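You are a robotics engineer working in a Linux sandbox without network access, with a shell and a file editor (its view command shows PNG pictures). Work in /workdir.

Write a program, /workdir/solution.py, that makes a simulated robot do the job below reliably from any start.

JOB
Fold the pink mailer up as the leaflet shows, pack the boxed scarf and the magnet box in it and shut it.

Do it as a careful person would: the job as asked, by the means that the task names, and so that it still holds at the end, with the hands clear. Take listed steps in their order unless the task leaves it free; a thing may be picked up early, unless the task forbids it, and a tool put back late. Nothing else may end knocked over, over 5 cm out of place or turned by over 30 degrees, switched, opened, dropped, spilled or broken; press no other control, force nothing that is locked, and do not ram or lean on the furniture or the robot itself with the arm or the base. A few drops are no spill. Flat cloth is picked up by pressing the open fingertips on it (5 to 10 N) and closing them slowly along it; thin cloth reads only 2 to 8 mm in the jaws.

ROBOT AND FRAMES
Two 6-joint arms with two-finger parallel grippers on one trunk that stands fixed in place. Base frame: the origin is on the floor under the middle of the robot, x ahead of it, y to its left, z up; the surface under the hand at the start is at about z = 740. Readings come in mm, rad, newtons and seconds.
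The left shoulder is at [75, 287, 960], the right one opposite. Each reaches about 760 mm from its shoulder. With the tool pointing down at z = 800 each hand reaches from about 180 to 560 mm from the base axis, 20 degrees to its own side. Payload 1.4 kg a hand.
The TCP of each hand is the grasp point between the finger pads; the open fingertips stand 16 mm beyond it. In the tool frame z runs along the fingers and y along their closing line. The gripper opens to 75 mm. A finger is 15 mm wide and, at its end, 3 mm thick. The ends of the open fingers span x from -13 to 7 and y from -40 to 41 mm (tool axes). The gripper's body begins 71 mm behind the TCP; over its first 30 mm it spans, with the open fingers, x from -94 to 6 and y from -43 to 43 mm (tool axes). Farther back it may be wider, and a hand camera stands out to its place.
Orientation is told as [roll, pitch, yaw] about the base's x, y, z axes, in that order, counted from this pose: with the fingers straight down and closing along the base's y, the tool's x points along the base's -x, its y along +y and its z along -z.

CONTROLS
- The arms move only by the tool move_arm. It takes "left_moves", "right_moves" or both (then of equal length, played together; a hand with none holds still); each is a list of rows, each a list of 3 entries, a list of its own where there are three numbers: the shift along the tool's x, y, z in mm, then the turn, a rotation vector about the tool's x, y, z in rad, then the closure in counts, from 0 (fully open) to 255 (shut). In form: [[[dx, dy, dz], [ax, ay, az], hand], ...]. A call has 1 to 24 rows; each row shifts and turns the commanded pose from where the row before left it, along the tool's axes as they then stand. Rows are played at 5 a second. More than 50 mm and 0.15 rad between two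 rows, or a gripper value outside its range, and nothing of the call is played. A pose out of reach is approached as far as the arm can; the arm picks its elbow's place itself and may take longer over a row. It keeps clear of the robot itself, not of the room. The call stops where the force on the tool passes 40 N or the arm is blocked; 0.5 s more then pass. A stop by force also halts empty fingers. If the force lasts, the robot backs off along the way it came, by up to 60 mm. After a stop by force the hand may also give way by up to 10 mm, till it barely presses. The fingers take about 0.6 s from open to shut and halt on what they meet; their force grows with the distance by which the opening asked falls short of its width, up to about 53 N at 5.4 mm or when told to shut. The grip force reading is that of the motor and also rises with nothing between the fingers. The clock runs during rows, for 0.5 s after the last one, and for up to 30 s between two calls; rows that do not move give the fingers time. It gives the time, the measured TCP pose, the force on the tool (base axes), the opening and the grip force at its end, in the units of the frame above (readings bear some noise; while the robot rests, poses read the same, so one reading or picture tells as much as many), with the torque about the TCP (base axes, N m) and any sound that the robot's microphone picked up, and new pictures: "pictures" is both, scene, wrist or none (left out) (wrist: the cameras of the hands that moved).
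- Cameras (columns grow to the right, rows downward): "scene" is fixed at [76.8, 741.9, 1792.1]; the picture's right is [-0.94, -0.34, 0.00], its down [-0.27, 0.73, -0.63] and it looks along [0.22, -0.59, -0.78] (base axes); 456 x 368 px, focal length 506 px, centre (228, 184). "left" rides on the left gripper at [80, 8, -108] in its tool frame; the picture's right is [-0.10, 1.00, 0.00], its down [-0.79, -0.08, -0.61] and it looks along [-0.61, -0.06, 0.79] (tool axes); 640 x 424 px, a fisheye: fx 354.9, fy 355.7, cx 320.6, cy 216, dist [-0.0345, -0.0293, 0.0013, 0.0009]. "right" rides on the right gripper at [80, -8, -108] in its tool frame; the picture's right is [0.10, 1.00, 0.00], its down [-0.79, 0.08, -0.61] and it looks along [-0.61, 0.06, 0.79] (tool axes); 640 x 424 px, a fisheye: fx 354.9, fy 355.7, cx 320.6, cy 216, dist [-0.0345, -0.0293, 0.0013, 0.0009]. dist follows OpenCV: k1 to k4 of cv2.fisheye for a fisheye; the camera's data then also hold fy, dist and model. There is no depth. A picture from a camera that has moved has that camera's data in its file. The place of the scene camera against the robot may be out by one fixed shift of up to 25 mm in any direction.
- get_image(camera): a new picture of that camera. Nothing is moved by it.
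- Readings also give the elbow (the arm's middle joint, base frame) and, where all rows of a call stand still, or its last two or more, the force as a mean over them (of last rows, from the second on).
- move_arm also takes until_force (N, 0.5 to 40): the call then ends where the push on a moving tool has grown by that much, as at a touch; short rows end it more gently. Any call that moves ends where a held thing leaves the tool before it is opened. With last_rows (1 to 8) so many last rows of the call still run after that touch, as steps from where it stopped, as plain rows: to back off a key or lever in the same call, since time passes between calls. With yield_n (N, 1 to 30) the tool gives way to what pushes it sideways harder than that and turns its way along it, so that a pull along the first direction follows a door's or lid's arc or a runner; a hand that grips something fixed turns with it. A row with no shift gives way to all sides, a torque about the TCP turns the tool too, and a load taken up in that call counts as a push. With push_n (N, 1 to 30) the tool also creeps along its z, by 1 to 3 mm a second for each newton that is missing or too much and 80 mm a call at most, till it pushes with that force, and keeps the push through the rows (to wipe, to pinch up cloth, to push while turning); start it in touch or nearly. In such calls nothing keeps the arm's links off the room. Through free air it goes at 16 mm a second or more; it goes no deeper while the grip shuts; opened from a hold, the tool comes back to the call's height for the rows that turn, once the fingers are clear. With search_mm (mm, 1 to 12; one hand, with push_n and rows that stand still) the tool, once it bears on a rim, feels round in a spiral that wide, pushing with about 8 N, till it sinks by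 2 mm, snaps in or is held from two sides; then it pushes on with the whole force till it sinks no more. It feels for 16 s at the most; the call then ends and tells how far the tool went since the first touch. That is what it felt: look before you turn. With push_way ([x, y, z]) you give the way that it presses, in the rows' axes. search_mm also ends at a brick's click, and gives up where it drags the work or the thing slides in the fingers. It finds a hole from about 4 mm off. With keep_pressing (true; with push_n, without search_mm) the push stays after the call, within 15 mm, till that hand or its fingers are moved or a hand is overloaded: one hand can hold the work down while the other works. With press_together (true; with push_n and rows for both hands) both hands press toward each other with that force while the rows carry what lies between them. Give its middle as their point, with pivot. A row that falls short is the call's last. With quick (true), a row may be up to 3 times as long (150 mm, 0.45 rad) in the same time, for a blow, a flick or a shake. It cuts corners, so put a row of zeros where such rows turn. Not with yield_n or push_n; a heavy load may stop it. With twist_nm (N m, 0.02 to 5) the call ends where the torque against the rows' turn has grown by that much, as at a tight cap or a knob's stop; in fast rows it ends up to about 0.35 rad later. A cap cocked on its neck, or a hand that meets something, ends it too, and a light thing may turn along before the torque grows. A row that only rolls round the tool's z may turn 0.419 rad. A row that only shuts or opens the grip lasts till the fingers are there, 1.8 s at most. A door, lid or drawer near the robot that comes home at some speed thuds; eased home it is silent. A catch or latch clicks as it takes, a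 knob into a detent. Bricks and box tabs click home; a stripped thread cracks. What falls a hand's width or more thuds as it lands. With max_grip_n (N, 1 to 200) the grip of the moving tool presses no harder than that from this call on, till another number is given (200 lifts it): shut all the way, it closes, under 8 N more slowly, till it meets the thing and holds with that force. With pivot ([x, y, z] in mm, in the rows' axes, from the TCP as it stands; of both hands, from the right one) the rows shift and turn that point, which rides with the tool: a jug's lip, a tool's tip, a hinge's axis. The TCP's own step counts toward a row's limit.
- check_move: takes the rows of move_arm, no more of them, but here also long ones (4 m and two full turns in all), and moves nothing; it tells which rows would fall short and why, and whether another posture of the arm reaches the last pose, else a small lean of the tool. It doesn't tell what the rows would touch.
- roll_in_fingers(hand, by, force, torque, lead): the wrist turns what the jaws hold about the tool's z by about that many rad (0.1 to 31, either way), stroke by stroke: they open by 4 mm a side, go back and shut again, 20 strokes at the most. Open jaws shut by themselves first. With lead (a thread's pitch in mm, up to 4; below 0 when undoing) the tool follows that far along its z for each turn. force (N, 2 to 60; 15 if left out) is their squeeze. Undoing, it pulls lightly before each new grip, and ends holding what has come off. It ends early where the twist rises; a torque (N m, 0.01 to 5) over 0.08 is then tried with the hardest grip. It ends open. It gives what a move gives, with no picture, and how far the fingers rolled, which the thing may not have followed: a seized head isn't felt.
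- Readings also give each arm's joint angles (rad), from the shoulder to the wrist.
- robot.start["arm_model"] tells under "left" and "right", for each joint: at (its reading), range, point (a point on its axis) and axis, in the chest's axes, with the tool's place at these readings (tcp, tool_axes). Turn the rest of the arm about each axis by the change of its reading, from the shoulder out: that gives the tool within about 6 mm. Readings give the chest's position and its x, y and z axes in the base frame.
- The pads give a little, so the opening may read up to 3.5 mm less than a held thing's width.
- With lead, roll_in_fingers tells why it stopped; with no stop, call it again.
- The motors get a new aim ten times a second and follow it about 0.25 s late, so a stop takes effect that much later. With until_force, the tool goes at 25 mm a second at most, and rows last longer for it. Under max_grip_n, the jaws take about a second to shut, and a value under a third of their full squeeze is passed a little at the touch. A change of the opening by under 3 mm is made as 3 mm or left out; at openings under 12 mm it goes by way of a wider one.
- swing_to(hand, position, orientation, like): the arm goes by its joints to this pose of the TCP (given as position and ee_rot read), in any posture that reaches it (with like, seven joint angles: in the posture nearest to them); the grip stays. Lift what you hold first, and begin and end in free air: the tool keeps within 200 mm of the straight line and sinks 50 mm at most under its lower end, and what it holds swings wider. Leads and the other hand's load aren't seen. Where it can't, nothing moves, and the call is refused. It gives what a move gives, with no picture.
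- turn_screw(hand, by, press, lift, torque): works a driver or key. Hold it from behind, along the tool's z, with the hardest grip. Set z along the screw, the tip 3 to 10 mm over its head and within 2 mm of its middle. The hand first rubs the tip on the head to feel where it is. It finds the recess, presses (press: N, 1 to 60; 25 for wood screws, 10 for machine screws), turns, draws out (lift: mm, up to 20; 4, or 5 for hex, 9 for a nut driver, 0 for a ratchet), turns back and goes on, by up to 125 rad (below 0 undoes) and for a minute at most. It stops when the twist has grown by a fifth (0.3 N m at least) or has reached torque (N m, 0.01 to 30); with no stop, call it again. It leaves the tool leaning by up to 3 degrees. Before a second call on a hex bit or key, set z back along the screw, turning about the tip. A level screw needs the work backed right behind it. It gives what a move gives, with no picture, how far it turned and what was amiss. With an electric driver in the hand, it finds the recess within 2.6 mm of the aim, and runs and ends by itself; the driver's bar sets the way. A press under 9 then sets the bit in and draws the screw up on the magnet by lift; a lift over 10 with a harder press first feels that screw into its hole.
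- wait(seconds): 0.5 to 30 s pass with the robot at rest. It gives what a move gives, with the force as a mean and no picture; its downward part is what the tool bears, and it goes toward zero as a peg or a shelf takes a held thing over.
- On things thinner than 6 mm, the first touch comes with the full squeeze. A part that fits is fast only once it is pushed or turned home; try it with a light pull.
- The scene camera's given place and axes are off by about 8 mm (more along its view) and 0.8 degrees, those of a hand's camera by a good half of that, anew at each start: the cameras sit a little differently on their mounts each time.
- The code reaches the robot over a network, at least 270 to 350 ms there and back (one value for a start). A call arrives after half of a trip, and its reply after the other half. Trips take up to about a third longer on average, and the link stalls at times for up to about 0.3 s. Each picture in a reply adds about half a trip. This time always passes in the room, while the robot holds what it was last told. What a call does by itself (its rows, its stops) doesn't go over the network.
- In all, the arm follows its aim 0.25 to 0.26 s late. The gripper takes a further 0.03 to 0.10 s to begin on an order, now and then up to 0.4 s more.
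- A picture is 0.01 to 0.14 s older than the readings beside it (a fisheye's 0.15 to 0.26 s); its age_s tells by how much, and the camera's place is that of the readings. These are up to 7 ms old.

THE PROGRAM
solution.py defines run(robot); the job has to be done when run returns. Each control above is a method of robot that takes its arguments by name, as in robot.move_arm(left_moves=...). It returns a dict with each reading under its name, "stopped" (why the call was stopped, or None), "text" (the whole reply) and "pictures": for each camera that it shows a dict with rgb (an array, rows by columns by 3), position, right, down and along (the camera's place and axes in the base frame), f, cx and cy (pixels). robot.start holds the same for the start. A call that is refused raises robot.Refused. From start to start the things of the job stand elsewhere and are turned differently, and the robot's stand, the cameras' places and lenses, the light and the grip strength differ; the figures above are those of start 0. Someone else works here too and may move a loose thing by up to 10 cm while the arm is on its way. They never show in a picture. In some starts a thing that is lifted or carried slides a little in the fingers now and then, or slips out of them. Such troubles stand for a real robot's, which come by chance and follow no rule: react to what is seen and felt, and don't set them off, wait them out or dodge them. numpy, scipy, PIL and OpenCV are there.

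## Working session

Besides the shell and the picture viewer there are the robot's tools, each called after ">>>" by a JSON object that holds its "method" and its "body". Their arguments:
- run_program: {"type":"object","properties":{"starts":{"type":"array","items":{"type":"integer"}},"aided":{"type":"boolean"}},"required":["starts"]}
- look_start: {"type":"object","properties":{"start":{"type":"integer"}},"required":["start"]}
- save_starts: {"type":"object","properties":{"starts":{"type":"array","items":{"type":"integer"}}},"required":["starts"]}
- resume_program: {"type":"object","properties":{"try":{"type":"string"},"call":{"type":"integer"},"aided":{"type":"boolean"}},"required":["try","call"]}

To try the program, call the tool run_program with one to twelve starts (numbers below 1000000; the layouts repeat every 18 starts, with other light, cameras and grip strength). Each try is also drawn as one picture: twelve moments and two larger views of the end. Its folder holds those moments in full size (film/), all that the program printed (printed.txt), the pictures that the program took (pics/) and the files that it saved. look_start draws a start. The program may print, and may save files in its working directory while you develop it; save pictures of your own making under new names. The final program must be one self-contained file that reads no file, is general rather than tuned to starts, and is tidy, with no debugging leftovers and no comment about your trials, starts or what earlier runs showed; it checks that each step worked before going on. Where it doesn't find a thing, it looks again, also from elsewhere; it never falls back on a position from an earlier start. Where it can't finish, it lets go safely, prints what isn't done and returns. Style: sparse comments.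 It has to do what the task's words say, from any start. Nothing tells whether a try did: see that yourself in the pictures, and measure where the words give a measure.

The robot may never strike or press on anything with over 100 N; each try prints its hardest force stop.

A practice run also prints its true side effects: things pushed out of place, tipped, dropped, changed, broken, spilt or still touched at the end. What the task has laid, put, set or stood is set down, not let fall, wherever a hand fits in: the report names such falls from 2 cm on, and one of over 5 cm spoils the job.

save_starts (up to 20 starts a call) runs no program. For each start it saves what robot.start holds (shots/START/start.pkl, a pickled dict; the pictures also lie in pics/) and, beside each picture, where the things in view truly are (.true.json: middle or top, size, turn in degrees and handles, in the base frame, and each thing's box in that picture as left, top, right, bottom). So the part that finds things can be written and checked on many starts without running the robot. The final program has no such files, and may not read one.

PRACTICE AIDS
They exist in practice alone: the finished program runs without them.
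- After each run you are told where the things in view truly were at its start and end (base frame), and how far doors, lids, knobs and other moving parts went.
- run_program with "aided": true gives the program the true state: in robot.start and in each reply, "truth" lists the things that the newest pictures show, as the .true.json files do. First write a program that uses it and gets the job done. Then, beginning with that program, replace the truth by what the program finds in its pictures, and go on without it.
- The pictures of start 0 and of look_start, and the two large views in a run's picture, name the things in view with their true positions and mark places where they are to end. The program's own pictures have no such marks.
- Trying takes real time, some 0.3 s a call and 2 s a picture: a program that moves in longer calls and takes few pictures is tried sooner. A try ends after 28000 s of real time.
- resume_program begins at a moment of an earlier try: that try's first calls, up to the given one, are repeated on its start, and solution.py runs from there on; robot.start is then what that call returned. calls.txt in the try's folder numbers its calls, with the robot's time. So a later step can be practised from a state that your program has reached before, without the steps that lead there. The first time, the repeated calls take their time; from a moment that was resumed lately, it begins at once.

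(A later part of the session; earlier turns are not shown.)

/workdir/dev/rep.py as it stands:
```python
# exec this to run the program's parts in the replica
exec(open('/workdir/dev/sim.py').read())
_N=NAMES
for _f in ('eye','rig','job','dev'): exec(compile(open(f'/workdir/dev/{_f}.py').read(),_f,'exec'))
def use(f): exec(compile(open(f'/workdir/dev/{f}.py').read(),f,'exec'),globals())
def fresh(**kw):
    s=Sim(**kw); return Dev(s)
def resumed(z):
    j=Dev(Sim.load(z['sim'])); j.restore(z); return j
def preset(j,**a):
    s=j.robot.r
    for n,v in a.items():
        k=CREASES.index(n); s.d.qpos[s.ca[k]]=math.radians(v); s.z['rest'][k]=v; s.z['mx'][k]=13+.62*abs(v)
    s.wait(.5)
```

```bash
cd /workdir; ls; ls dev; wc -l dev/*.py; cat dev/model.py
```

```text
dev
mk.sh
pics
runs
shots
solution.py
start0
tmp
base1.py
cam.py
clear.py
dev.py
exp.py
eye.py
film.py
flt.sh
hdr.py
ids.py
job.py
kin.py
model.py
off.py
old
rep.py
rig.py
sheet.py
sim.py
track0.py
try.py
two.sh
var.py
x1.py
x2.py
x3.py
x4.py
x5.py
x6.py
x7.py
    63 dev/base1.py
    33 dev/cam.py
    54 dev/clear.py
   101 dev/dev.py
    47 dev/exp.py
   193 dev/eye.py
     6 dev/film.py
    13 dev/hdr.py
     4 dev/ids.py
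   279 dev/job.py
    93 dev/kin.py
    55 dev/model.py
     8 dev/off.py
    14 dev/rep.py
   227 dev/rig.py
    13 dev/sheet.py
   207 dev/sim.py
    85 dev/track0.py
     9 dev/try.py
    29 dev/var.py
    25 dev/x1.py
    64 dev/x2.py
    80 dev/x3.py
    89 dev/x4.py
    65 dev/x5.py
    70 dev/x6.py
    37 dev/x7.py
  1963 total


# The mailer's die line in its own frame: origin under the middle of the floor panel, x toward the lid.
CARD = 2.7
TABLE = 740.0
WALL_X, WALL_Y, WALL_H, TOP_W, INNER_H = 54.0, 88.0, 61.3, 7.0, 58.4
EAR_Y, WING_Y, LID_L, TUCK_L = 85.3, 77.5, 104.4, 54.3


def die_line():
    """name: (parent, point on the crease, crease axis, outline); a third number 1 starts a cut edge."""
    notch = [(-114.3 + 10.5 * math.sin(a), -10.5 * math.cos(a), 1) for a in np.linspace(0, math.pi, 7)]
    corner = [(259, 71.6, 1), (266.5, 67.3, 1), (272, 61, 1), (274, 55, 1)]
    panels = {
        'floor': (None, (0, 0), (1, 0), [(-54, -88, 0), (54, -88, 0), (54, 88, 0), (-54, 88, 0)]),
        'front': ('floor', (-54, 0), (0, 1),
                  [(-54, -85.3, 0), (-54, 85.3, 0), (-114.3, 85.3, 1)] + notch[::-1] + [(-114.3, -85.3, 0)]),
        'back': ('floor', (54, 0), (0, -1), [(54, -85.3, 0), (115.3, -85.3, 0), (115.3, 85.3, 0), (54, 85.3, 0)]),
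        'lid': ('back', (115.3, 0), (0, -1), [(115.3, -77.5, 0), (219.7, -77.5, 0), (219.7, 77.5, 0), (115.3, 77.5, 0)]),
        'tuck': ('lid', (219.7, 0), (0, -1),
                 [(219.7, -72.3, 1)] + [(x, -y, c) for x, y, c in corner] + corner[::-1] + [(219.7, 72.3, 0)])}
    half = {
        'fear': ('front', 85.3, [(-57, 85.3, 1), (-57, 130.5, 1), (-61, 134.5, 1), (-96.5, 134.5, 1), (-110.8, 110, 1),
                                 (-112.5, 85.3, 0)]),
        'bear': ('back', 85.3, [(57, 85.3, 1), (57, 130.5, 1), (61, 134.5, 1), (97.2, 134.5, 1), (111.3, 110, 1),
                                (112.8, 85.3, 0)]),
        'outer': ('floor', 88, [(-55.3, 88, 1), (-55.3, 149.3, 0), (55.3, 149.3, 1), (55.3, 88, 0)]),
        'top': ('outer', 149.3, [(-51.4, 149.3, 1), (-51.1, 156.3, 0), (51.1, 156.3, 1), (51.4, 149.3, 0)]),
        'inner': ('top', 156.3, [(-51.1, 156.3, 1), (-48.3, 214.7, 1), (-39, 214.7, 0), (-17, 214.7, 1), (17, 214.7, 0),
                                 (39, 214.7, 1), (48.3, 214.7, 1), (51.1, 156.3, 0)]),
        'wing': ('lid', 77.5, [(117.3, 77.5, 0), (119.7, 88.3, 1), (125.2, 98.6, 1), (136, 110.5, 1), (149.4, 121, 1),
                               (161.8, 128.7, 1), (194.5, 128.7, 1), (212.6, 77.5, 0)])}
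    for s in (1, -1):
        for name, (parent, y, outline) in half.items():
            panels[part(name, s)] = (part(parent, s) if parent in half else parent, (0, s * y), (s, 0),
                                     [(a, s * b, c) for a, b, c in outline])
    return panels


def part(name, s):
    return name + ('L' if s > 0 else 'R')


PANELS = die_line()
CREASES = [n for n in PANELS if n != 'floor']


def fold(angles):
    """Each panel's move from the flat blank to these crease angles (degrees)."""
    out = {'floor': np.eye(4)}
    for name in CREASES:
        parent, at, axis, _ = PANELS[name]
        R, p = rm(vec(*axis, 0) * math.radians(angles.get(name, 0))), vec(*at, CARD / 2)
        out[name] = out[parent] @ frame(R, p - R @ p)
    return out
```

```bash
cd /workdir; cat dev/rig.py
```

```text
TIP = vec(3, 0, 14.5)
UP = vec(0, 0, 1)
TRUNK = vec(-60, -430, 835), vec(175, 430, 890)
MIRROR = np.diag([1.0, -1.0, 1.0, 1.0])


class Trouble(Exception):
    pass


def cs(deg):
    return math.cos(math.radians(deg)), math.sin(math.radians(deg))


def tool(point, z, x, at=TIP):
    z = unit(z)
    x = unit(x - z * (z @ x))
    R = np.c_[x, np.cross(z, x), z]
    return frame(R, np.asarray(point, float) - R @ at)


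def pose(point, ahead, inward, camera, at=TIP):
    """The tool with its point `at` here, the fingers tipped ahead and inward, the camera on this bearing."""
    z = vec(math.tan(math.radians(ahead)), -math.tan(math.radians(inward)), -1)
    return tool(point, z, vec(*cs(camera), 0), at)


def shifted(T, by):
    return frame(T[:3, :3], T[:3, 3] + by)


def between(A, B, step, turn=0.12):
    w, d = rv(A[:3, :3].T @ B[:3, :3]), B[:3, 3] - A[:3, 3]
    n = max(1, math.ceil(np.linalg.norm(d) / step), math.ceil(np.linalg.norm(w) / turn))
    return [frame(A[:3, :3] @ rm(w * k / n), A[:3, 3] + d * k / n) for k in range(1, n + 1)]


def closure(opening):
    return int(round(255 * (1 - min(max(opening, 0), 75) / 75)))


class Arm:
    """Poses are in the mailer's frame, mirrored for the right arm so that +y is the arm's own side."""

    def __init__(self, rig, name):
        self.rig, self.name, self.s = rig, name, SIDE[name]
        self.offset = np.zeros(6)
        self.sag = np.zeros(6)
        self.lens = None
        self.seen = False
        self.aim = self.read()
        self.grip = closure(self.opening)

    @property
    def opening(self):
        return self.rig.last[self.name + '_opening']

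    @property
    def other(self):
        return self.rig.right if self.s > 0 else self.rig.left

    def angle(self, name):
        return self.rig.angles[name if name in PANELS else part(name, self.s)]

    def own(self, T):
        return T if self.s > 0 else MIRROR @ T @ MIRROR

    def read(self):
        last = self.rig.last
        return frame(Rot.from_euler('xyz', last[self.name + '_ee_rot']).as_matrix() @ R0, last[self.name + '_position'])

    def q(self):
        return joints(self.name, self.read())[0]

    def in_base(self):
        return links(self.name, self.q() + self.offset)[-1]

    def pose(self):
        return self.own(inv(self.rig.mailer) @ self.in_base())

    def tip(self, at=TIP):
        return apply(self.pose(), at)

    def solve(self, T):
        return joints(self.name, self.rig.mailer @ self.own(T))[0] - self.offset

    def slack(self, T):
        U = self.rig.mailer @ self.own(T)
        V = links(self.name, self.solve(T))[-1]
        camera = apply(V, [80, 8 * self.s, -117])
        gap = np.linalg.norm(camera - np.clip(camera, *TRUNK)) - 40
        return min(joints(self.name, U)[1], joints(self.name, V)[1], gap / 150)

    def within_reach(self, T):
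        """T itself, or T leaned a little about the fingertip where the arm would pass a limit or meet the trunk."""
        tip = apply(T, TIP)

        def lean(w):
            return frame(rm(w), tip - rm(w) @ tip) @ T
        for _ in range(14):
            slack = self.slack(T)
            if slack > 0.015:
                return T
            T = lean(0.018 * unit([self.slack(lean(w)) - slack + 1e-9 for w in np.eye(3) * .004]))
        raise Trouble(f'the {self.name} arm does not reach {tip.round()}')

    def route(self, poses, step):
        out, A = [], self.aim
        for T in map(self.within_reach, poses):
            q = np.clip(self.solve(T) + self.sag, LIMITS[:, 0] + .01, LIMITS[:, 1] - .01)
            B = links(self.name, q)[-1]
            leg = between(A, B, step)
            if min(joints(self.name, U)[1] for U in leg) < 0:
                q0, leg = joints(self.name, A)[0], [A]
                for t in np.linspace(0, 1, 2 + int(abs(q - q0).max() / .08))[1:]:
                    leg += between(leg[-1], links(self.name, q0 + t * (q - q0))[-1], step)
                leg = leg[1:]
            out.append(leg)
            A = B
        return out

    def go(self, *poses, **how):
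        return self.rig.go({self: poses}, **how)

    def settle(self, T, tries=2, near=1.2, **how):
        """Come to rest at T, making up for sag and friction."""
        T = self.within_reach(T)
        self.go(T, still=2, **how)
        for _ in range(tries):
            if np.linalg.norm(self.tip() - apply(T, TIP)) < near:
                break
            self.sag = np.clip(self.sag + 0.9 * (self.solve(T) - self.q()), -.06, .06)
            self.go(T, still=2)

    def set_grip(self, opening, rows=2, **how):
        self.grip = closure(opening)
        return self.rig.play({self: [(self.aim, self.grip)] * rows}, **how)

    def press(self, force, by=(0, 0, 0), rows=6, **how):
        """Push on what lies below with this force while sliding by so much."""
        return self.rig.press({self: self.rig.mailer[:3, :3] @ (vec(1, self.s, 1) * by)}, force, rows, **how)

    def level(self, by):
        """Pressing lets the robot's own aim creep down; take its height from the readings again."""
        self.aim = shifted(self.aim, UP * (self.read()[2, 3] + by - self.aim[2, 3]))

    def rise(self, by):
        self.sag = np.zeros(6)
        path = between(self.aim, shifted(self.aim, UP * by), 12)
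        self.rig.play({self: [(T, self.grip) for T in path + path[-1:]]})
        self.level(1)


class Rig:
    def __init__(self, robot):
        self.robot, self.last = robot, robot.start
        self.mailer = np.eye(4)
        self.angles = dict.fromkeys(CREASES, 0.0)
        self.left, self.right = Arm(self, 'left'), Arm(self, 'right')
        self.arms = (self.left, self.right)
        self.heard = ''
        self.drift = 2

    def go(self, targets, step=30, opening=None, still=0, **how):
        """Take each arm through its poses; opening is one number or one for each pose."""
        legs = {arm: arm.route(poses, step) for arm, poses in targets.items()}
        paths = {}
        for arm, route in legs.items():
            grips = [arm.grip] * len(route) if opening is None else \
                [closure(o) for o in np.broadcast_to(opening, len(route))]
            paths[arm], before = [], arm.grip
            for leg, grip in zip(route, grips):
                paths[arm] += [(T, round(before + (grip - before) * (k + 1) / len(leg))) for k, T in enumerate(leg)]
                before = grip
        n = max(map(len, paths.values())) + still
        return self.play({arm: p + p[-1:] * (n - len(p)) for arm, p in paths.items()}, **how)

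    def press(self, shifts, force, rows, **how):
        self.drift = 12
        way = sum(arm.in_base()[:3, :3].T @ -UP for arm in shifts) / len(shifts)
        paths = {arm: [(shifted(arm.aim, by * (k + 1) / rows), arm.grip) for k in range(rows)] for arm, by in shifts.items()}
        return self.play(paths, push_n=force, push_way=unit(way).tolist(), **how)

    def play(self, paths, **how):
        """Send the rows; False if the robot cut them short."""
        n, first = len(next(iter(paths.values()))), 0
        while first < n:
            rows = {}
            for arm, path in paths.items():
                rows[arm.name + '_moves'] = moves = []
                for T, grip in path[first:first + 24]:
                    T = between(arm.aim, T, 48, .145)[0]
                    d = inv(arm.aim) @ T
                    moves.append([d[:3, 3].tolist(), rv(d[:3, :3]).tolist(), int(grip)])
                    arm.aim, arm.grip = T, grip
            self.last = self.robot.move_arm(**rows, pictures='none', **how)
            text = self.last['text']
            self.heard += ' '.join(line for line in text.split('\n') if 'sound' in line)
            short = bool(self.last['stopped']) or 'out of reach' in text or 'would meet' in text
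            for arm in paths:
                if short:
                    arm.aim = arm.read()
                elif 'push_n' in how:
                    arm.level(-how['push_n'] / 3)
            slipped = re.search(r'stopped in row (\d+).*left the tool', text)
            if short and not slipped:
                return False
            first += int(slipped[1]) if slipped else 24
        return True

    def fuse(self, arm, hand):
        """Share what a picture told of the hand's place between the mailer's place and the arm's offsets."""
        M, q = self.mailer, arm.q()
        loose = np.radians(vec(.3, .5, .5, .9, .9, .9) if arm.seen else vec(2, 2, 2, 3, 3, 3))

        def place(x):
            return M @ frame(rz(x[2]), [x[0], x[1], 0])

        def misfit(x):
            offset = joints(arm.name, place(x) @ hand)[0] - q
            return np.r_[(offset - arm.offset) / loose, offset / .08, x / (self.drift * vec(1, 1, .35))]

        self.mailer = place(least_squares(misfit, np.zeros(3), diff_step=None).x)
        arm.offset = joints(arm.name, self.mailer @ hand)[0] - q
        arm.seen, self.drift = True, 3
```

```bash
cd /workdir; cat dev/job.py
```

```text
WORK_X = 408


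def span(a, b, step):
    return np.linspace(a, b, 1 + max(1, math.ceil(abs(b - a) / step)))


def along(table, t):
    """The columns of a table of rows, interpolated at t on its first column."""
    table = np.array(table, float)
    return [np.interp(t, table[:, 0], column) for column in table.T[1:]]


def wall_axes(end, wall, ear=0):
    """Up a wall (end: -1 front, 1 back), out along its ear, and the ear's inward normal."""
    (c, s), (C, S) = cs(wall), cs(ear)
    inward, side = vec(-end * s, 0, c), vec(0, 1, 0)
    return vec(end * c, 0, s), C * side + S * inward, C * inward - S * side


def ear_point(end, wall, ear, up, out, off=0):
    u, d, n = wall_axes(end, wall, ear)
    return vec(WALL_X * end, EAR_Y, CARD / 2) + up * u + out * d - off * n


def ear_pinch(end, table, wall, camera_up=False, opening=0):
    """The tool on an ear; the table's rows are wall angle, ear angle, slant of the fingers, up and out."""
    ear, slant, up, out = along(table, wall)
    u, d, _ = wall_axes(end, wall, ear)
    c, s = cs(slant)
    return tool(ear_point(end, wall, ear, up, out), -(c * d + s * u), (c * u - s * d) * (1 if camera_up else -1),
                TIP + [0, max(0, opening / 2 - 2), 0])


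BACK_ARC = [(0, 42, -5, 38, 23), (20, 42, 10, 38, 23), (58, 38, 28, 38, 24), (80, 15, 29, 39, 24),
            (100, -15, 29, 39, 24), (130, -24, 29, 39, 24), (158, -35, 29, 39, 24)]
FRONT_LIFT = [(0, 42, 0, 38, 16), (30, 42, 18, 39, 16), (70, 28, 42, 41, 16), (95, 12, 46, 42, 16)]
FRONT_ARC = [(50, 20, 32, 38, 14), (70, 15, 32, 38, 14), (95, -10, 32, 38, 14), (130, -22, 32, 38, 14),
             (165, -38, 32, 37, 14)]
# ear angle, then the tool's ahead, inward and camera bearing
SWEEP = {-1: [(-25, 25, 34, 247), (20, 25, 27, 245), (60, 20, 26, 243), (100, 10, 26, 240), (150, -11, 28, 249)],
         1: [(-25, -12, 32, 235), (60, -12, 35, 240), (90, 15, 39, 243), (150, 33, 42, 250)]}
# the inner fingertip's y and z, the tool's inward lean and the opening
ROLL = [(197, 5, 38, 0), (191, 20, 38, 0), (182, 42, 38, 0), (166, 67, 38, 14), (146, 86, 36, 40), (122, 98, 34, 64),
        (96, 103, 32, 64), (72, 100, 32, 64), (56, 91, 32, 64), (47, 79, 30, 64), (45, 64, 24, 62), (48, 48, 16, 54),
        (56, 35, 12, 42), (66, 27, 8, 30), (74, 24, 4, 20)]


class Job(Rig):
    def calibrate(self):
        over = pose((-30, 110, 110), 10, 15, 180)
        shots = {arm: [] for arm in self.arms}
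        for opening in (75, 0):
            self.go({arm: [over] for arm in self.arms}, opening=opening, still=4)
            for arm in self.arms:
                shots[arm].append((View(self.robot.get_image(camera=arm.name)['pictures'][arm.name]), arm.opening))
        for arm in self.arms:
            arm.lens = find_lens(arm.s, shots[arm])
            self.look(arm)

    def park(self, *arms):
        self.go({arm: [pose((-50, 220, 130), 10, 20, 150)] for arm in arms})

    def hold(self, arm, x, y, ahead, inward, camera, force=20):
        def at(z):
            return pose((x, y, z), ahead, inward, camera)
        arm.go(shifted(at(105), (-15, 40, 0)), at(80), at(20), opening=0, still=2)
        self.look(arm)
        arm.settle(at(9), tries=1, near=2)
        for less in (0, 3, 6):
            arm.press(5, rows=4)
            if arm.press(force - less, rows=6, keep_pressing=True):
                return
        raise Trouble('the mailer could not be held down')

    def unhold(self, arm):
        arm.rise(20)
        T = arm.pose()
        arm.go(shifted(T, (-10, 10, 70)), shifted(T, (-25, 90, 95)))
        self.park(arm)

    def pry(self, arm, x, edge, radius, ahead, preload, top=48, opening=75):
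        """Lift a flap off the table by the friction of one finger pad on its cut edge."""
        def at(gap, z):
            return pose((x, edge + gap, z), ahead, 7, 188, vec(7, opening / 2, 14.5))
        arm.go(at(25, 85), at(10, 60), at(7, 13), opening=opening, still=2)
        self.look(arm)
        arm.settle(at(4, 4), tries=1)
        arm.press(3, rows=4)
        arm.press(3, by=(0, -preload, 0), rows=5)
        start, inward = shifted(arm.aim, UP), self.mailer[:3, 1] * -arm.s
        arc = [shifted(start, inward * radius * (1 - cs(a)[0]) + UP * (radius * cs(a)[1] + 2))
               for a in np.arange(1, top / 210 * radius + 1) * 210 / radius]
        self.play({arm: [(T, arm.grip) for T in arc + arc[-1:]]})
        self.note(arm, 'pried')
        arm.sag = np.zeros(6)
        arm.go(at(14, radius * cs(top)[1] + 5), still=1)
        arm.level(0)
        self.look(arm)

    def pry_ear(self, arm, end):
        for preload in (20, 26, 32):
            self.pry(arm, end * 80, 134.5, 49, 18 if end > 0 else 5, preload)
            if arm.angle('bear' if end > 0 else 'fear') > 10:
                return
        raise Trouble('an ear would not lift off the table')

    def take_ear(self, arm, at):
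        T = at(0, 36)
        arm.go(shifted(T, (0, 62, 40)), opening=36)
        arm.settle(shifted(T, (0, 45, -3)), 1)
        self.look(arm)
        low = UP * (4 - apply(T, TIP + [0, 16, 0])[2])
        arm.settle(shifted(T, low + (0, 36, 0)), 1)
        arm.go(shifted(T, low + (0, 12, 0)), shifted(T, (0, -2, -1)), step=8, still=1)
        arm.go(*[at(0, o) for o in (29, 22, 15, 8)], opening=(29, 22, 15, 8), still=1)
        arm.set_grip(0, rows=4, max_grip_n=25)
        self.note(arm, 'grip')

    def turn(self, arm, at, *stops):
        for a, b in zip(stops, stops[1:]):
            arm.go(*[at(t) for t in span(a, b, 4)[1:]], still=1)
            self.note(arm, f'turn {b}')

    def let_go(self, arm, T):
        self.drift = 15
        arm.set_grip(26, max_grip_n=200)
        arm.go(shifted(T, -T[:3, 2] * 50 + (0, 10, 0)), still=1)
        self.look(arm)

    def push_blank(self, end, x):
        """Both hands push on the side panels' edges at this end till the mailer's middle is at x, square."""
        def at(gap, z):
            return pose((end * (49.7 + gap), 186, z), 0, 33, 90)
        self.go({arm: [shifted(at(12, 70), (0, 25, 0)), at(12, 16)] for arm in self.arms}, opening=0, still=2)
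        for arm in self.arms:
            self.look(arm)
            arm.settle(at(12, 5), tries=1, near=2)
        goal = frame(p=[x, self.mailer[1, 3], TABLE])
        way = {arm: goal @ arm.own(at(1.5, 0)) for arm in self.arms}
        self.press({arm: np.zeros(3) for arm in self.arms}, 2, rows=4)
        for gain in (1, 1.2):
            by = {arm: (apply(way[arm], TIP) - apply(arm.in_base(), TIP)) * [gain, 0, 0] for arm in self.arms}
            self.press(by, 2, rows=3 + int(max(abs(b[0]) for b in by.values()) / 8))
        self.press({arm: vec(end * 16, 0, 0) for arm in self.arms}, 1, rows=3)
        self.mailer = goal
        for arm in self.arms:
            arm.rise(15)
        self.go({arm: [shifted(at(15, 70), (0, 25, 0))] for arm in self.arms}, still=1)
        for arm in self.arms:
            self.look(arm)

    def square(self, nearer_only=False):
        x, yaw = self.mailer[0, 3], math.degrees(math.asin(self.mailer[1, 0]))
        ahead = 186 * abs(cs(yaw)[1])
        if x > WORK_X + 12 or abs(yaw) > 5:
            self.push_blank(1, min(WORK_X, x - ahead))
        if self.mailer[0, 3] < WORK_X - 12 and not nearer_only:
            self.push_blank(-1, WORK_X)

    def worker(self):
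        return self.left if self.mailer[1, 3] < 5 else self.right

    def back_wall(self):
        arm = self.worker()
        self.park(arm)
        self.hold(arm.other, -8, 42, 18, 20, 90)
        self.pry_ear(arm, 1)

        def at(wall, opening=0):
            tilt, yaw = along([(60, 0, 0), (80, 2, 0), (105, 2, 0), (125, 0, 4), (155, 0, 12)], wall)
            return frame(rz(yaw) @ rx(tilt), UP * 1.5 * tilt) @ ear_pinch(1, BACK_ARC, wall, False, opening)
        self.take_ear(arm, at)
        self.turn(arm, at, 0, 40, 65)
        arm.set_grip(0, max_grip_n=200)
        self.turn(arm, at, 65, 92)
        self.unhold(arm.other)
        self.mailer = frame(p=[WORK_X, self.mailer[1, 3], TABLE])
        arm.go(at(100), step=10)
        self.turn(arm, at, 100, 125, 145, 155, 165, 130, 97)
        self.let_go(arm, at(97))

    def front_wall(self):
        arm = self.worker()
        self.park(arm)
        self.hold(arm.other, 12, 42, 4, 20, 90)
        self.pry_ear(arm, -1)

        def at(wall, opening=0):
            return ear_pinch(-1, FRONT_LIFT, wall, True, opening)
        self.take_ear(arm, at)
        self.turn(arm, at, 0, 60, 96, 65)
        self.let_go(arm, at(65))

    def front_over(self, stops=(120, 145, 155, 165, 130, 97)):
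        arm = self.worker()

        def at(wall):
            return ear_pinch(-1, FRONT_ARC, wall)
        start = max(self.angles['front'], 50)
        T = at(start)
        arm.go(pose((-90, 170, 110), 10, 35, 150), shifted(T, -T[:3, 2] * 70), opening=34)
        arm.settle(shifted(T, -T[:3, 2] * 45), 1)
        self.look(arm)
        arm.go(T, step=10, still=1)
        arm.set_grip(0, rows=4, max_grip_n=200)
        self.turn(arm, at, start, *stops)
        self.let_go(arm, at(stops[-1]))

    def hold_side(self, arm):
        self.hold(arm, -2, 124, 8, 14, 90, force=14)

    def hold_floor(self, arm):
        self.hold(arm, -3, 42, 10, 20, 90)

    def sweep_ear(self, arm, end):
        wall, ear = ('back', 'bear') if end > 0 else ('front', 'fear')

        def at(angle):
            lean = along([(0, self.angles[wall]), (40, 86), (100, 86), (160, 78)], angle)[0]
            return pose(ear_point(end, lean, angle, 16, 37, 4.5), *along(SWEEP[end], angle))
        first = min(arm.angle(ear), 0) - 25
        wide = shifted(at(first), (end * 8, 38, 8))
        arm.go(pose((end * 25, 190, 110), 5, 28, 240), shifted(wide, (0, 20, 55)), wide, opening=0, still=2)
        self.look(arm)
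        arm.go(shifted(at(first), (end * 6, 14, 0)), step=12)
        arm.go(*[at(a) for a in span(first, 156, 10)], step=12, still=2)
        self.note(arm, 'swept')
        arm.go(*[at(a) for a in span(156, 65, 14)[1:]])
        arm.go(shifted(at(65), (0, 40, 30)), shifted(at(65), (-10 * end, 60, 75)), still=1)
        self.look(arm)

    def nudge_walls(self, arm):
        """Push both walls upright from outside, the back one by the lid's wing."""
        def front(angle):
            return pose(ear_point(-1, angle, 0, 42, -12, 4.5), 22, 25, 245)

        def back(angle):
            F = fold({**self.angles, 'back': angle, 'wingL': arm.angle('wing')})
            return pose(apply(F['wingL'], [176, 113, -3]), -3, 42, 95)
        for at, wall in ((front, 'front'), (back, 'back')):
            first = self.angles[wall] - (22 if wall == 'front' else 10)
            arm.go(pose((0, 200, 140), 5, 30, 170), shifted(at(first), (0, 55, 35)), at(first), opening=0, still=1)
            arm.go(*[at(a) for a in span(first, 97, 6)], step=10, still=1)
            self.note(arm, 'nudged')
            arm.go(*[at(a) for a in span(97, 68, 6)], shifted(at(68), (0, 55, 35)), step=15)
        self.look(arm)

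    def roll_side(self, arm):
        for preload in (24, 29, 34):
            self.pry(arm, -6, 214.7, 63, 22, preload, top=68, opening=56)
            if sum(arm.angle(n) for n in ('outer', 'top', 'inner')) > 14:
                break
        else:
            raise Trouble('a side would not lift off the table')

        def at(y, z, inward=38, opening=0):
            return pose((-13, y, z), 27, inward, 180, TIP - [0, opening / 2, 0])
        arm.go(at(238, 60, 25), at(232, 14), opening=0, still=2)
        self.look(arm)
        arm.settle(at(220, 5), 1)
        for k, part_ in enumerate((ROLL[:6], ROLL[6:9], ROLL[9:11], ROLL[11:12], ROLL[12:13], ROLL[13:])):
            arm.go(*[at(*row) for row in part_], opening=[row[3] for row in part_], step=10, still=1)
            self.note(arm, 'roll')
            if k == 2:
                self.unhold(arm.other)
        self.heard = ''
        arm.set_grip(0, rows=4, max_grip_n=25)
        self.note(arm, 'pinch ' + self.heard)
        for force, grip in ((6, 25), (14, 25), (20, 200)):
            arm.press(force, rows=6, max_grip_n=grip)
            self.note(arm, 'press ' + self.heard)
        arm.set_grip(30, max_grip_n=200)
        arm.rise(6)
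        self.note(arm, 'open')
        arm.go(at(70, 80, 0, 30), at(90, 110, 10, 30), still=1)
        self.look(arm)
```

```bash
cd /workdir; cat dev/dev.py; cat dev/x7.py; cat dev/var.py; cat dev/flt.sh
```

```text
# ---- development only: truth, logs, resume, replica
import pickle, sys, glob, traceback, os
np.set_printoptions(precision=1, suppress=True, linewidth=170)
TN = {'front wall': 'front', 'back wall': 'back', 'lid': 'lid', 'tuck flap': 'tuck'}
for _a, _b in (('left', 'L'), ('right', 'R')):
    TN.update({_a + ' ' + k: v + _b for k, v in (('front ear', 'fear'), ('back ear', 'bear'), ('outer wall', 'outer'), ('wall top', 'top'), ('inner wall', 'inner'), ('lid wing', 'wing'))})
IDS = {(385, 270): 0, (508, 365): 1, (441, 331): 2, (455, 356): 3, (388, 288): 4, (502, 302): 5, (438, 378): 6, (431, 229): 7, (367, 272): 8, (460, 415): 9, (496, 217): 10, (449, 257): 11, (518, 343): 12, (505, 341): 13, (527, 293): 14, (498, 335): 15, (524, 275): 16, (457, 341): 17}
def start_id(robot):
    for t in robot.start.get('truth', []):
        if t['name'] == 'boxed scarf': return IDS.get((int(t['centre'][0]), int(t['centre'][1])))
def brief(a): return ' '.join(f'{k}{v:.0f}' for k, v in a.items() if abs(v) > 1.5)
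def overlay(view, camera, angles, k=2):
    im = cv2.resize(view.rgb[..., ::-1], None, fx=k, fy=k, interpolation=cv2.INTER_CUBIC); S = Sight(view)
    i, local, _, _, pink = S.outline(camera, angles); at = S.place(camera, angles, i, local)[2]
    for p, c in zip((at + .5) * k - .5, pink): cv2.circle(im, (int(p[0] * 16), int(p[1] * 16)), 20, (255, 0, 0) if c else (0, 120, 255), -1, cv2.LINE_AA, 4)
    return im
class Tap:
    def __init__(s, robot): s.r = robot; s.start = robot.start; s.n = 0; s.Refused = robot.Refused; s.truth = {}; s.things = {}; s.eat(robot.start)
    def eat(s, r):
        if 'sim' in r: s.truth = dict(r['sim']['ang']); s.sim = r['sim']
        for t in r.get('truth', []):
            if 'now' in t: s.truth[TN[t['name'][12:]]] = t['now']
            else: s.things[t['name']] = t
    def __getattr__(s, name):
        f = getattr(s.r, name)
        if not callable(f): return f
        def call(**kw):
            r = f(**kw); s.n += 1; s.eat(r)
            for l in r['text'].split('\n'):
                if l and not l.startswith(('clock', 'left_', 'right_', 'chest', 'left joints', 'right joints', 'stops so far')) and name != 'get_image': print('   !', s.n, l[:200])
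            return r
        return call
class Dev(Job):
    AIDED = True
    def __init__(s, robot):
        s.replica = 'sim' in robot.start
        super().__init__(Tap(robot)); s.shots = []; s.states = []; s.id = start_id(robot); s.done = None; s.rng = np.random.default_rng(1)
        if not s.replica and robot.start['clock'] > 0:
            for f in sorted(glob.glob('/workdir/runs/*/states.pkl'))[::-1]:
                hit = [z for z in pickle.load(open(f, 'rb')) if abs(z['clock'] - robot.start['clock']) < .11 and np.allclose(z['pos'], robot.start['left_position'] + robot.start['right_position'], atol=.6)]
                if hit: s.restore(hit[-1]); print('resumed', f, s.done); break
            else: raise SystemExit('no state')
    def state(s, name):
        return dict(done=name, n=s.robot.n, id=s.id, truth=dict(s.robot.truth), things=s.robot.things, clock=s.last['clock'], pos=s.last['left_position'] + s.last['right_position'],
                    rig=pickle.dumps({k: v for k, v in s.__dict__.items() if k in s.KEEP}), arms=pickle.dumps([{k: v for k, v in a.__dict__.items() if k != 'rig'} for a in s.arms]))
    KEEP = ('was', 'drift', 'mailer', 'angles', 'heard', 'home', 'items')
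    def restore(s, z):
        s.__dict__.update(pickle.loads(z['rig'])); s.done, s.robot.n, s.id = z['done'], z['n'], z['id']; s.robot.truth = {**z['truth'], **s.robot.truth}; s.robot.things = {**z['things'], **s.robot.things}
        for a, d in zip(s.arms, pickle.loads(z['arms'])): a.__dict__.update(d)
    def mark(s, name):
        s.last = s.robot.wait(seconds=.5); z = s.state(name); print(f'=== {name} call {s.robot.n} t {s.last["clock"]:.0f}', brief(s.robot.truth))
        if s.replica:
            z['sim'] = s.robot.r.dump(); print('   hits', ' '.join(f'{k}={v[0]:.0f}@{v[1]}' for k, v in s.robot.r.hits.items())); s.robot.r.hits.clear(); z['frame'] = len(s.robot.r.film or []); print('   frame', z['frame'])
        s.states.append(z)
    def save(s):
        if not s.replica: pickle.dump(s.states, open('states.pkl', 'wb')); pickle.dump(s.shots, open('shots.pkl', 'wb'))
    def true_mailer(s):
        if s.replica: M = s.robot.sim['M']; return frame(rz(math.degrees(math.atan2(M[1, 0], M[0, 0]))), [*M[:2, 3], 740])
        t = s.robot.things['pink mailer']; return frame(rz(t['yaw'] + 90), [*t['centre'][:2], 740])
    def where(s):
        if s.replica: M = s.robot.sim['M']; return f'M {M[:2,3].round()} {math.degrees(math.atan2(M[1,0],M[0,0])):.0f} tilt {math.degrees(math.acos(min(1,M[2,2]))):.0f}'
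        t = s.robot.things.get('pink mailer'); return f"M {t['centre'][:2]} {t['yaw']+90:.0f} tilt {t['tilt']}" if t else ''
    def note(s, arm, text='', pic=True):
        if pic and not s.replica:
            r = s.robot.get_image(camera=arm.name); s.shots.append(dict(n=s.robot.n, arm=arm.name, pic=r['pictures'][arm.name], camera=inv(s.mailer) @ arm.in_base() @ arm.lens, lens=arm.lens, truth=dict(s.robot.truth), note=text, things=dict(s.robot.things)))
        print(f' {s.robot.n}' + (f' f{len(s.robot.r.film)}' if s.replica else ''), f'{arm.name[0]} {text} tip', arm.tip(), 'o', arm.opening, 'F', s.last[arm.name + '_contact_force'], brief(s.robot.truth), s.where())
    def survey(s):
        if not s.AIDED: return super().survey()
        s.mailer = s.true_mailer(); s.home = s.mailer.copy()
        if s.replica:
            s.go({a: [pose((-30, 110, 110), 10, 15, 180)] for a in s.arms}, still=1)
            for a in s.arms: s.look(a)
        else: s.calibrate()
    def look(s, arm, *a, **kw):
        before = arm.tip()
        if s.replica:
            s.last = s.robot.wait(seconds=.5); sim = s.robot.sim; s.angles.update(sim['ang'])
            U = inv(s.true_mailer()) @ sim['hand'][arm.name] @ frame(rm(s.rng.normal(size=3) * .003), s.rng.normal(size=3) * .5); s.fuse(arm, U); r = None
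        else:
            pic = s.robot.get_image(camera=arm.name)['pictures'][arm.name]
            if s.AIDED:
                now = s.true_mailer(); s.mailer = now @ inv(getattr(s, 'was', now)) @ s.mailer; s.was = now
            z = dict(n=s.robot.n, arm=arm.name, pic=pic, camera=inv(s.mailer) @ arm.in_base() @ arm.lens, lens=arm.lens, truth=dict(s.robot.truth), prior=dict(s.angles), args=(a, kw), things=dict(s.robot.things))
            s.shots.append(z)
            if s.AIDED:
                s.angles.update(s.robot.truth); A = vec(*s.angles.values()); loose = 5 if arm.seen else 15
                r = Sight(View(pic)).fit(z['camera'], A, loose, np.full(16, .5), (30, 20, 12, 8, 5, 3, 3) if arm.seen else (50, 40, 30, 20, 12, 8, 5, 3, 3))
                if r['hits'].sum() > 25: s.fuse(arm, r['camera'] @ inv(arm.lens))
            else: r = s.see(arm, View(pic), *a, **kw)
            z['fit'] = r
        print(f' {s.robot.n} {arm.name[0]} look', f"{r['hits'].sum():.0f}/{r['shown'].sum():.0f}" if r else '', 'tip', arm.tip(), 'moved', arm.tip() - before, brief(s.robot.truth), s.where())
        return r
def harness(robot, body, cls=Dev):
    keep = sys.stdout; sys.stdout = open('out.txt', 'w', buffering=1); job = None
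    try: job = cls(robot); body(job)
    except BaseException: traceback.print_exc(file=sys.stdout, limit=-4); print(traceback.format_exc()[-300:], file=keep)
    finally:
        if job: job.save()
        sys.stdout.close(); sys.stdout = keep

def s_survey(j): j.survey(); j.square(True)
def s_back(j): j.back_wall()
def s_square(j): j.park(*j.arms); j.square()
def s_front(j): j.front_wall()
def s_fover(j):
    j.front_over()
    if j.replica: preset(j, front=j.rng.uniform(84, 89), back=j.rng.uniform(82, 88)); j.look(j.worker())
def s_ears1(j):
    w = j.worker(); j.park(w); j.unhold(w.other); j.hold_side(w.other); j.sweep_ear(w, -1); j.sweep_ear(w, 1); j.park(w)
def s_ears2(j):
    w = j.worker().other; j.unhold(w); j.hold_side(w.other); j.sweep_ear(w, -1); j.sweep_ear(w, 1); j.park(w)
def s_nudge(j):
    w = j.worker().other; j.unhold(w.other); j.hold_floor(w.other); j.nudge_walls(w); j.park(w)
def s_side1(j):
    w = j.worker().other; j.roll_side(w); j.park(w)
def s_side2(j):
    w = j.worker(); j.hold_floor(w.other); j.roll_side(w); j.park(w)
STEPS = [s_survey, s_back, s_square, s_front, s_fover, s_ears1, s_ears2, s_nudge, s_side1, s_side2]
def again(j, *stops, hold=0):
    w = j.worker(); at = lambda a: ear_pinch(-1, FRONT_ARC, a); start = max(j.angles['front'], 50); T = at(start)
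    w.go(shifted(T, -T[:3, 2] * 55), opening=34, still=1); w.go(T, step=10, still=1); w.set_grip(0, rows=4, max_grip_n=200)
    j.turn(w, at, start, *stops[:-1])
    if hold: j.robot.wait(seconds=hold); j.note(w, 'held', False)
    j.turn(w, at, *stops[-2:]); j.let_go(w, at(stops[-1])); T = at(stops[-1]); w.go(shifted(T, -T[:3, 2] * 85), still=2); j.look(w)
def s_test1(j):
    j.front_over((152, 90)); again(j, 100, 97); again(j, 152, 97, hold=15); again(j, 165, 97); again(j, 165, 97, hold=15); again(j, 165, 97)
def s_test2(j):
    j.front_over(); again(j, 100, 90); again(j, 76, 75); again(j, 66, 65); again(j, 79, 80); again(j, 90, 91); again(j, 56, 55); again(j, 91, 92); again(j, 120, 97)
def body(j, until=None):
    global STEPS
    if j.id in (2, 5): STEPS = [s_survey, s_front, s_test1 if j.id == 2 else s_test2]
    names = [f.__name__ for f in STEPS]
    for f in STEPS[names.index(j.done) + 1 if j.done else 0:]:
        f(j); j.mark(f.__name__)
        if f.__name__ == until: break
def run(robot): harness(robot, body)
# python dev/var.py script from until tags [override ...]: replica runs, two at a time; the last override's states are kept with SAVE=1
import sys,io,contextlib,os,re
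os.environ['OMP_NUM_THREADS']=os.environ['OPENBLAS_NUM_THREADS']='1'
exec(open('/workdir/dev/rep.py').read()); use(sys.argv[1])
CASES=dict(a=dict(at=(381,-130),mu=(.8,.45),mp=1.3,seed=0),b=dict(at=(481,20),mu=(.8,.45),mp=1.3,seed=1),c=dict(at=(331,-80),mu=(1.1,.45),mp=1.0,seed=2),d=dict(at=(381,70),mu=(.9,.35),mp=1.15,seed=3),
  e=dict(at=(431,-30),mu=(1.,.55),mp=1.4,seed=4),f=dict(at=(431,20),mu=(.8,.4),mp=1.1,seed=5),g=dict(at=(481,-80),mu=(1.,.45),mp=1.2,seed=6),h=dict(at=(431,-130),mu=(.9,.5),mp=1.2,seed=7))
frm,until,tags=sys.argv[2:5]; overs=sys.argv[5:] or ['']
def one(t):
    tag,over=t; buf=io.StringIO()
    with contextlib.redirect_stdout(buf):
        exec(over,globals()); np.set_printoptions(precision=1, suppress=True, linewidth=170)
        j=fresh(**CASES[tag]) if frm=='-' else resumed(pickle.load(open(f'/workdir/tmp/st_{tag}_{frm}.pkl','rb')))
        if 'PRE' in globals(): PRE(j)
        try: body(j,until)
        except Trouble as e: print('=== TROUBLE',e,[f.name for f in traceback.extract_tb(e.__traceback__)][3:],brief(j.robot.truth)); print('   hits',' '.join(f'{k}={v[0]:.0f}@{v[1]}' for k, v in j.robot.r.hits.items()))
        except Exception: print('=== '+traceback.format_exc(limit=-3))
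    if over==overs[-1]:
        if os.environ.get('SAVE','1')=='1':
            for z in j.states: pickle.dump(z,open(f'/workdir/tmp/st_{tag}_{z["done"]}.pkl','wb'))
        pickle.dump((j.robot.r.dump(),j.robot.r.film),open(f'/workdir/tmp/film_{tag}.pkl','wb'))
    open(f'/workdir/tmp/{tag}.txt','w').write(buf.getvalue())
    keep=os.environ.get('SHOW','===|hits|!')
    return '\n'.join(tag+' '+l[:int(os.environ.get('W',230))] for l in buf.getvalue().split('\n') if re.search(keep,l) and l.strip()!='hits')
import multiprocessing as mp
with mp.get_context('fork').Pool(2,maxtasksperchild=1) as P:
    jobs=[(t,o) for o in overs for t in tags]
    for (t,o),r in zip(jobs,P.imap(one,jobs,1)):
        if t==tags[0] and o: print('##',o[:150])
        print(r,flush=True)
sed 's/wing[LR]-[0-9]*//; s/[fb]ear[LR][7-9][0-9] //g; s/[lr]_f0:floor=[0-9@]* //g; s/[lr]_f0:\(table\|[fb]ear.\|inner.\|outer.\)=[0-9@]* *//g; s/[^ ]*=[0-4]@[0-9]* *//g; s/ tilt 0//; s/outer\(.\)90 top.90 inner.90/LATCH\1/g' | grep -v -e '! [0-9]* sound' -e 'ears1 call' -e survey -e 'hits *$' -e 's_front'
```

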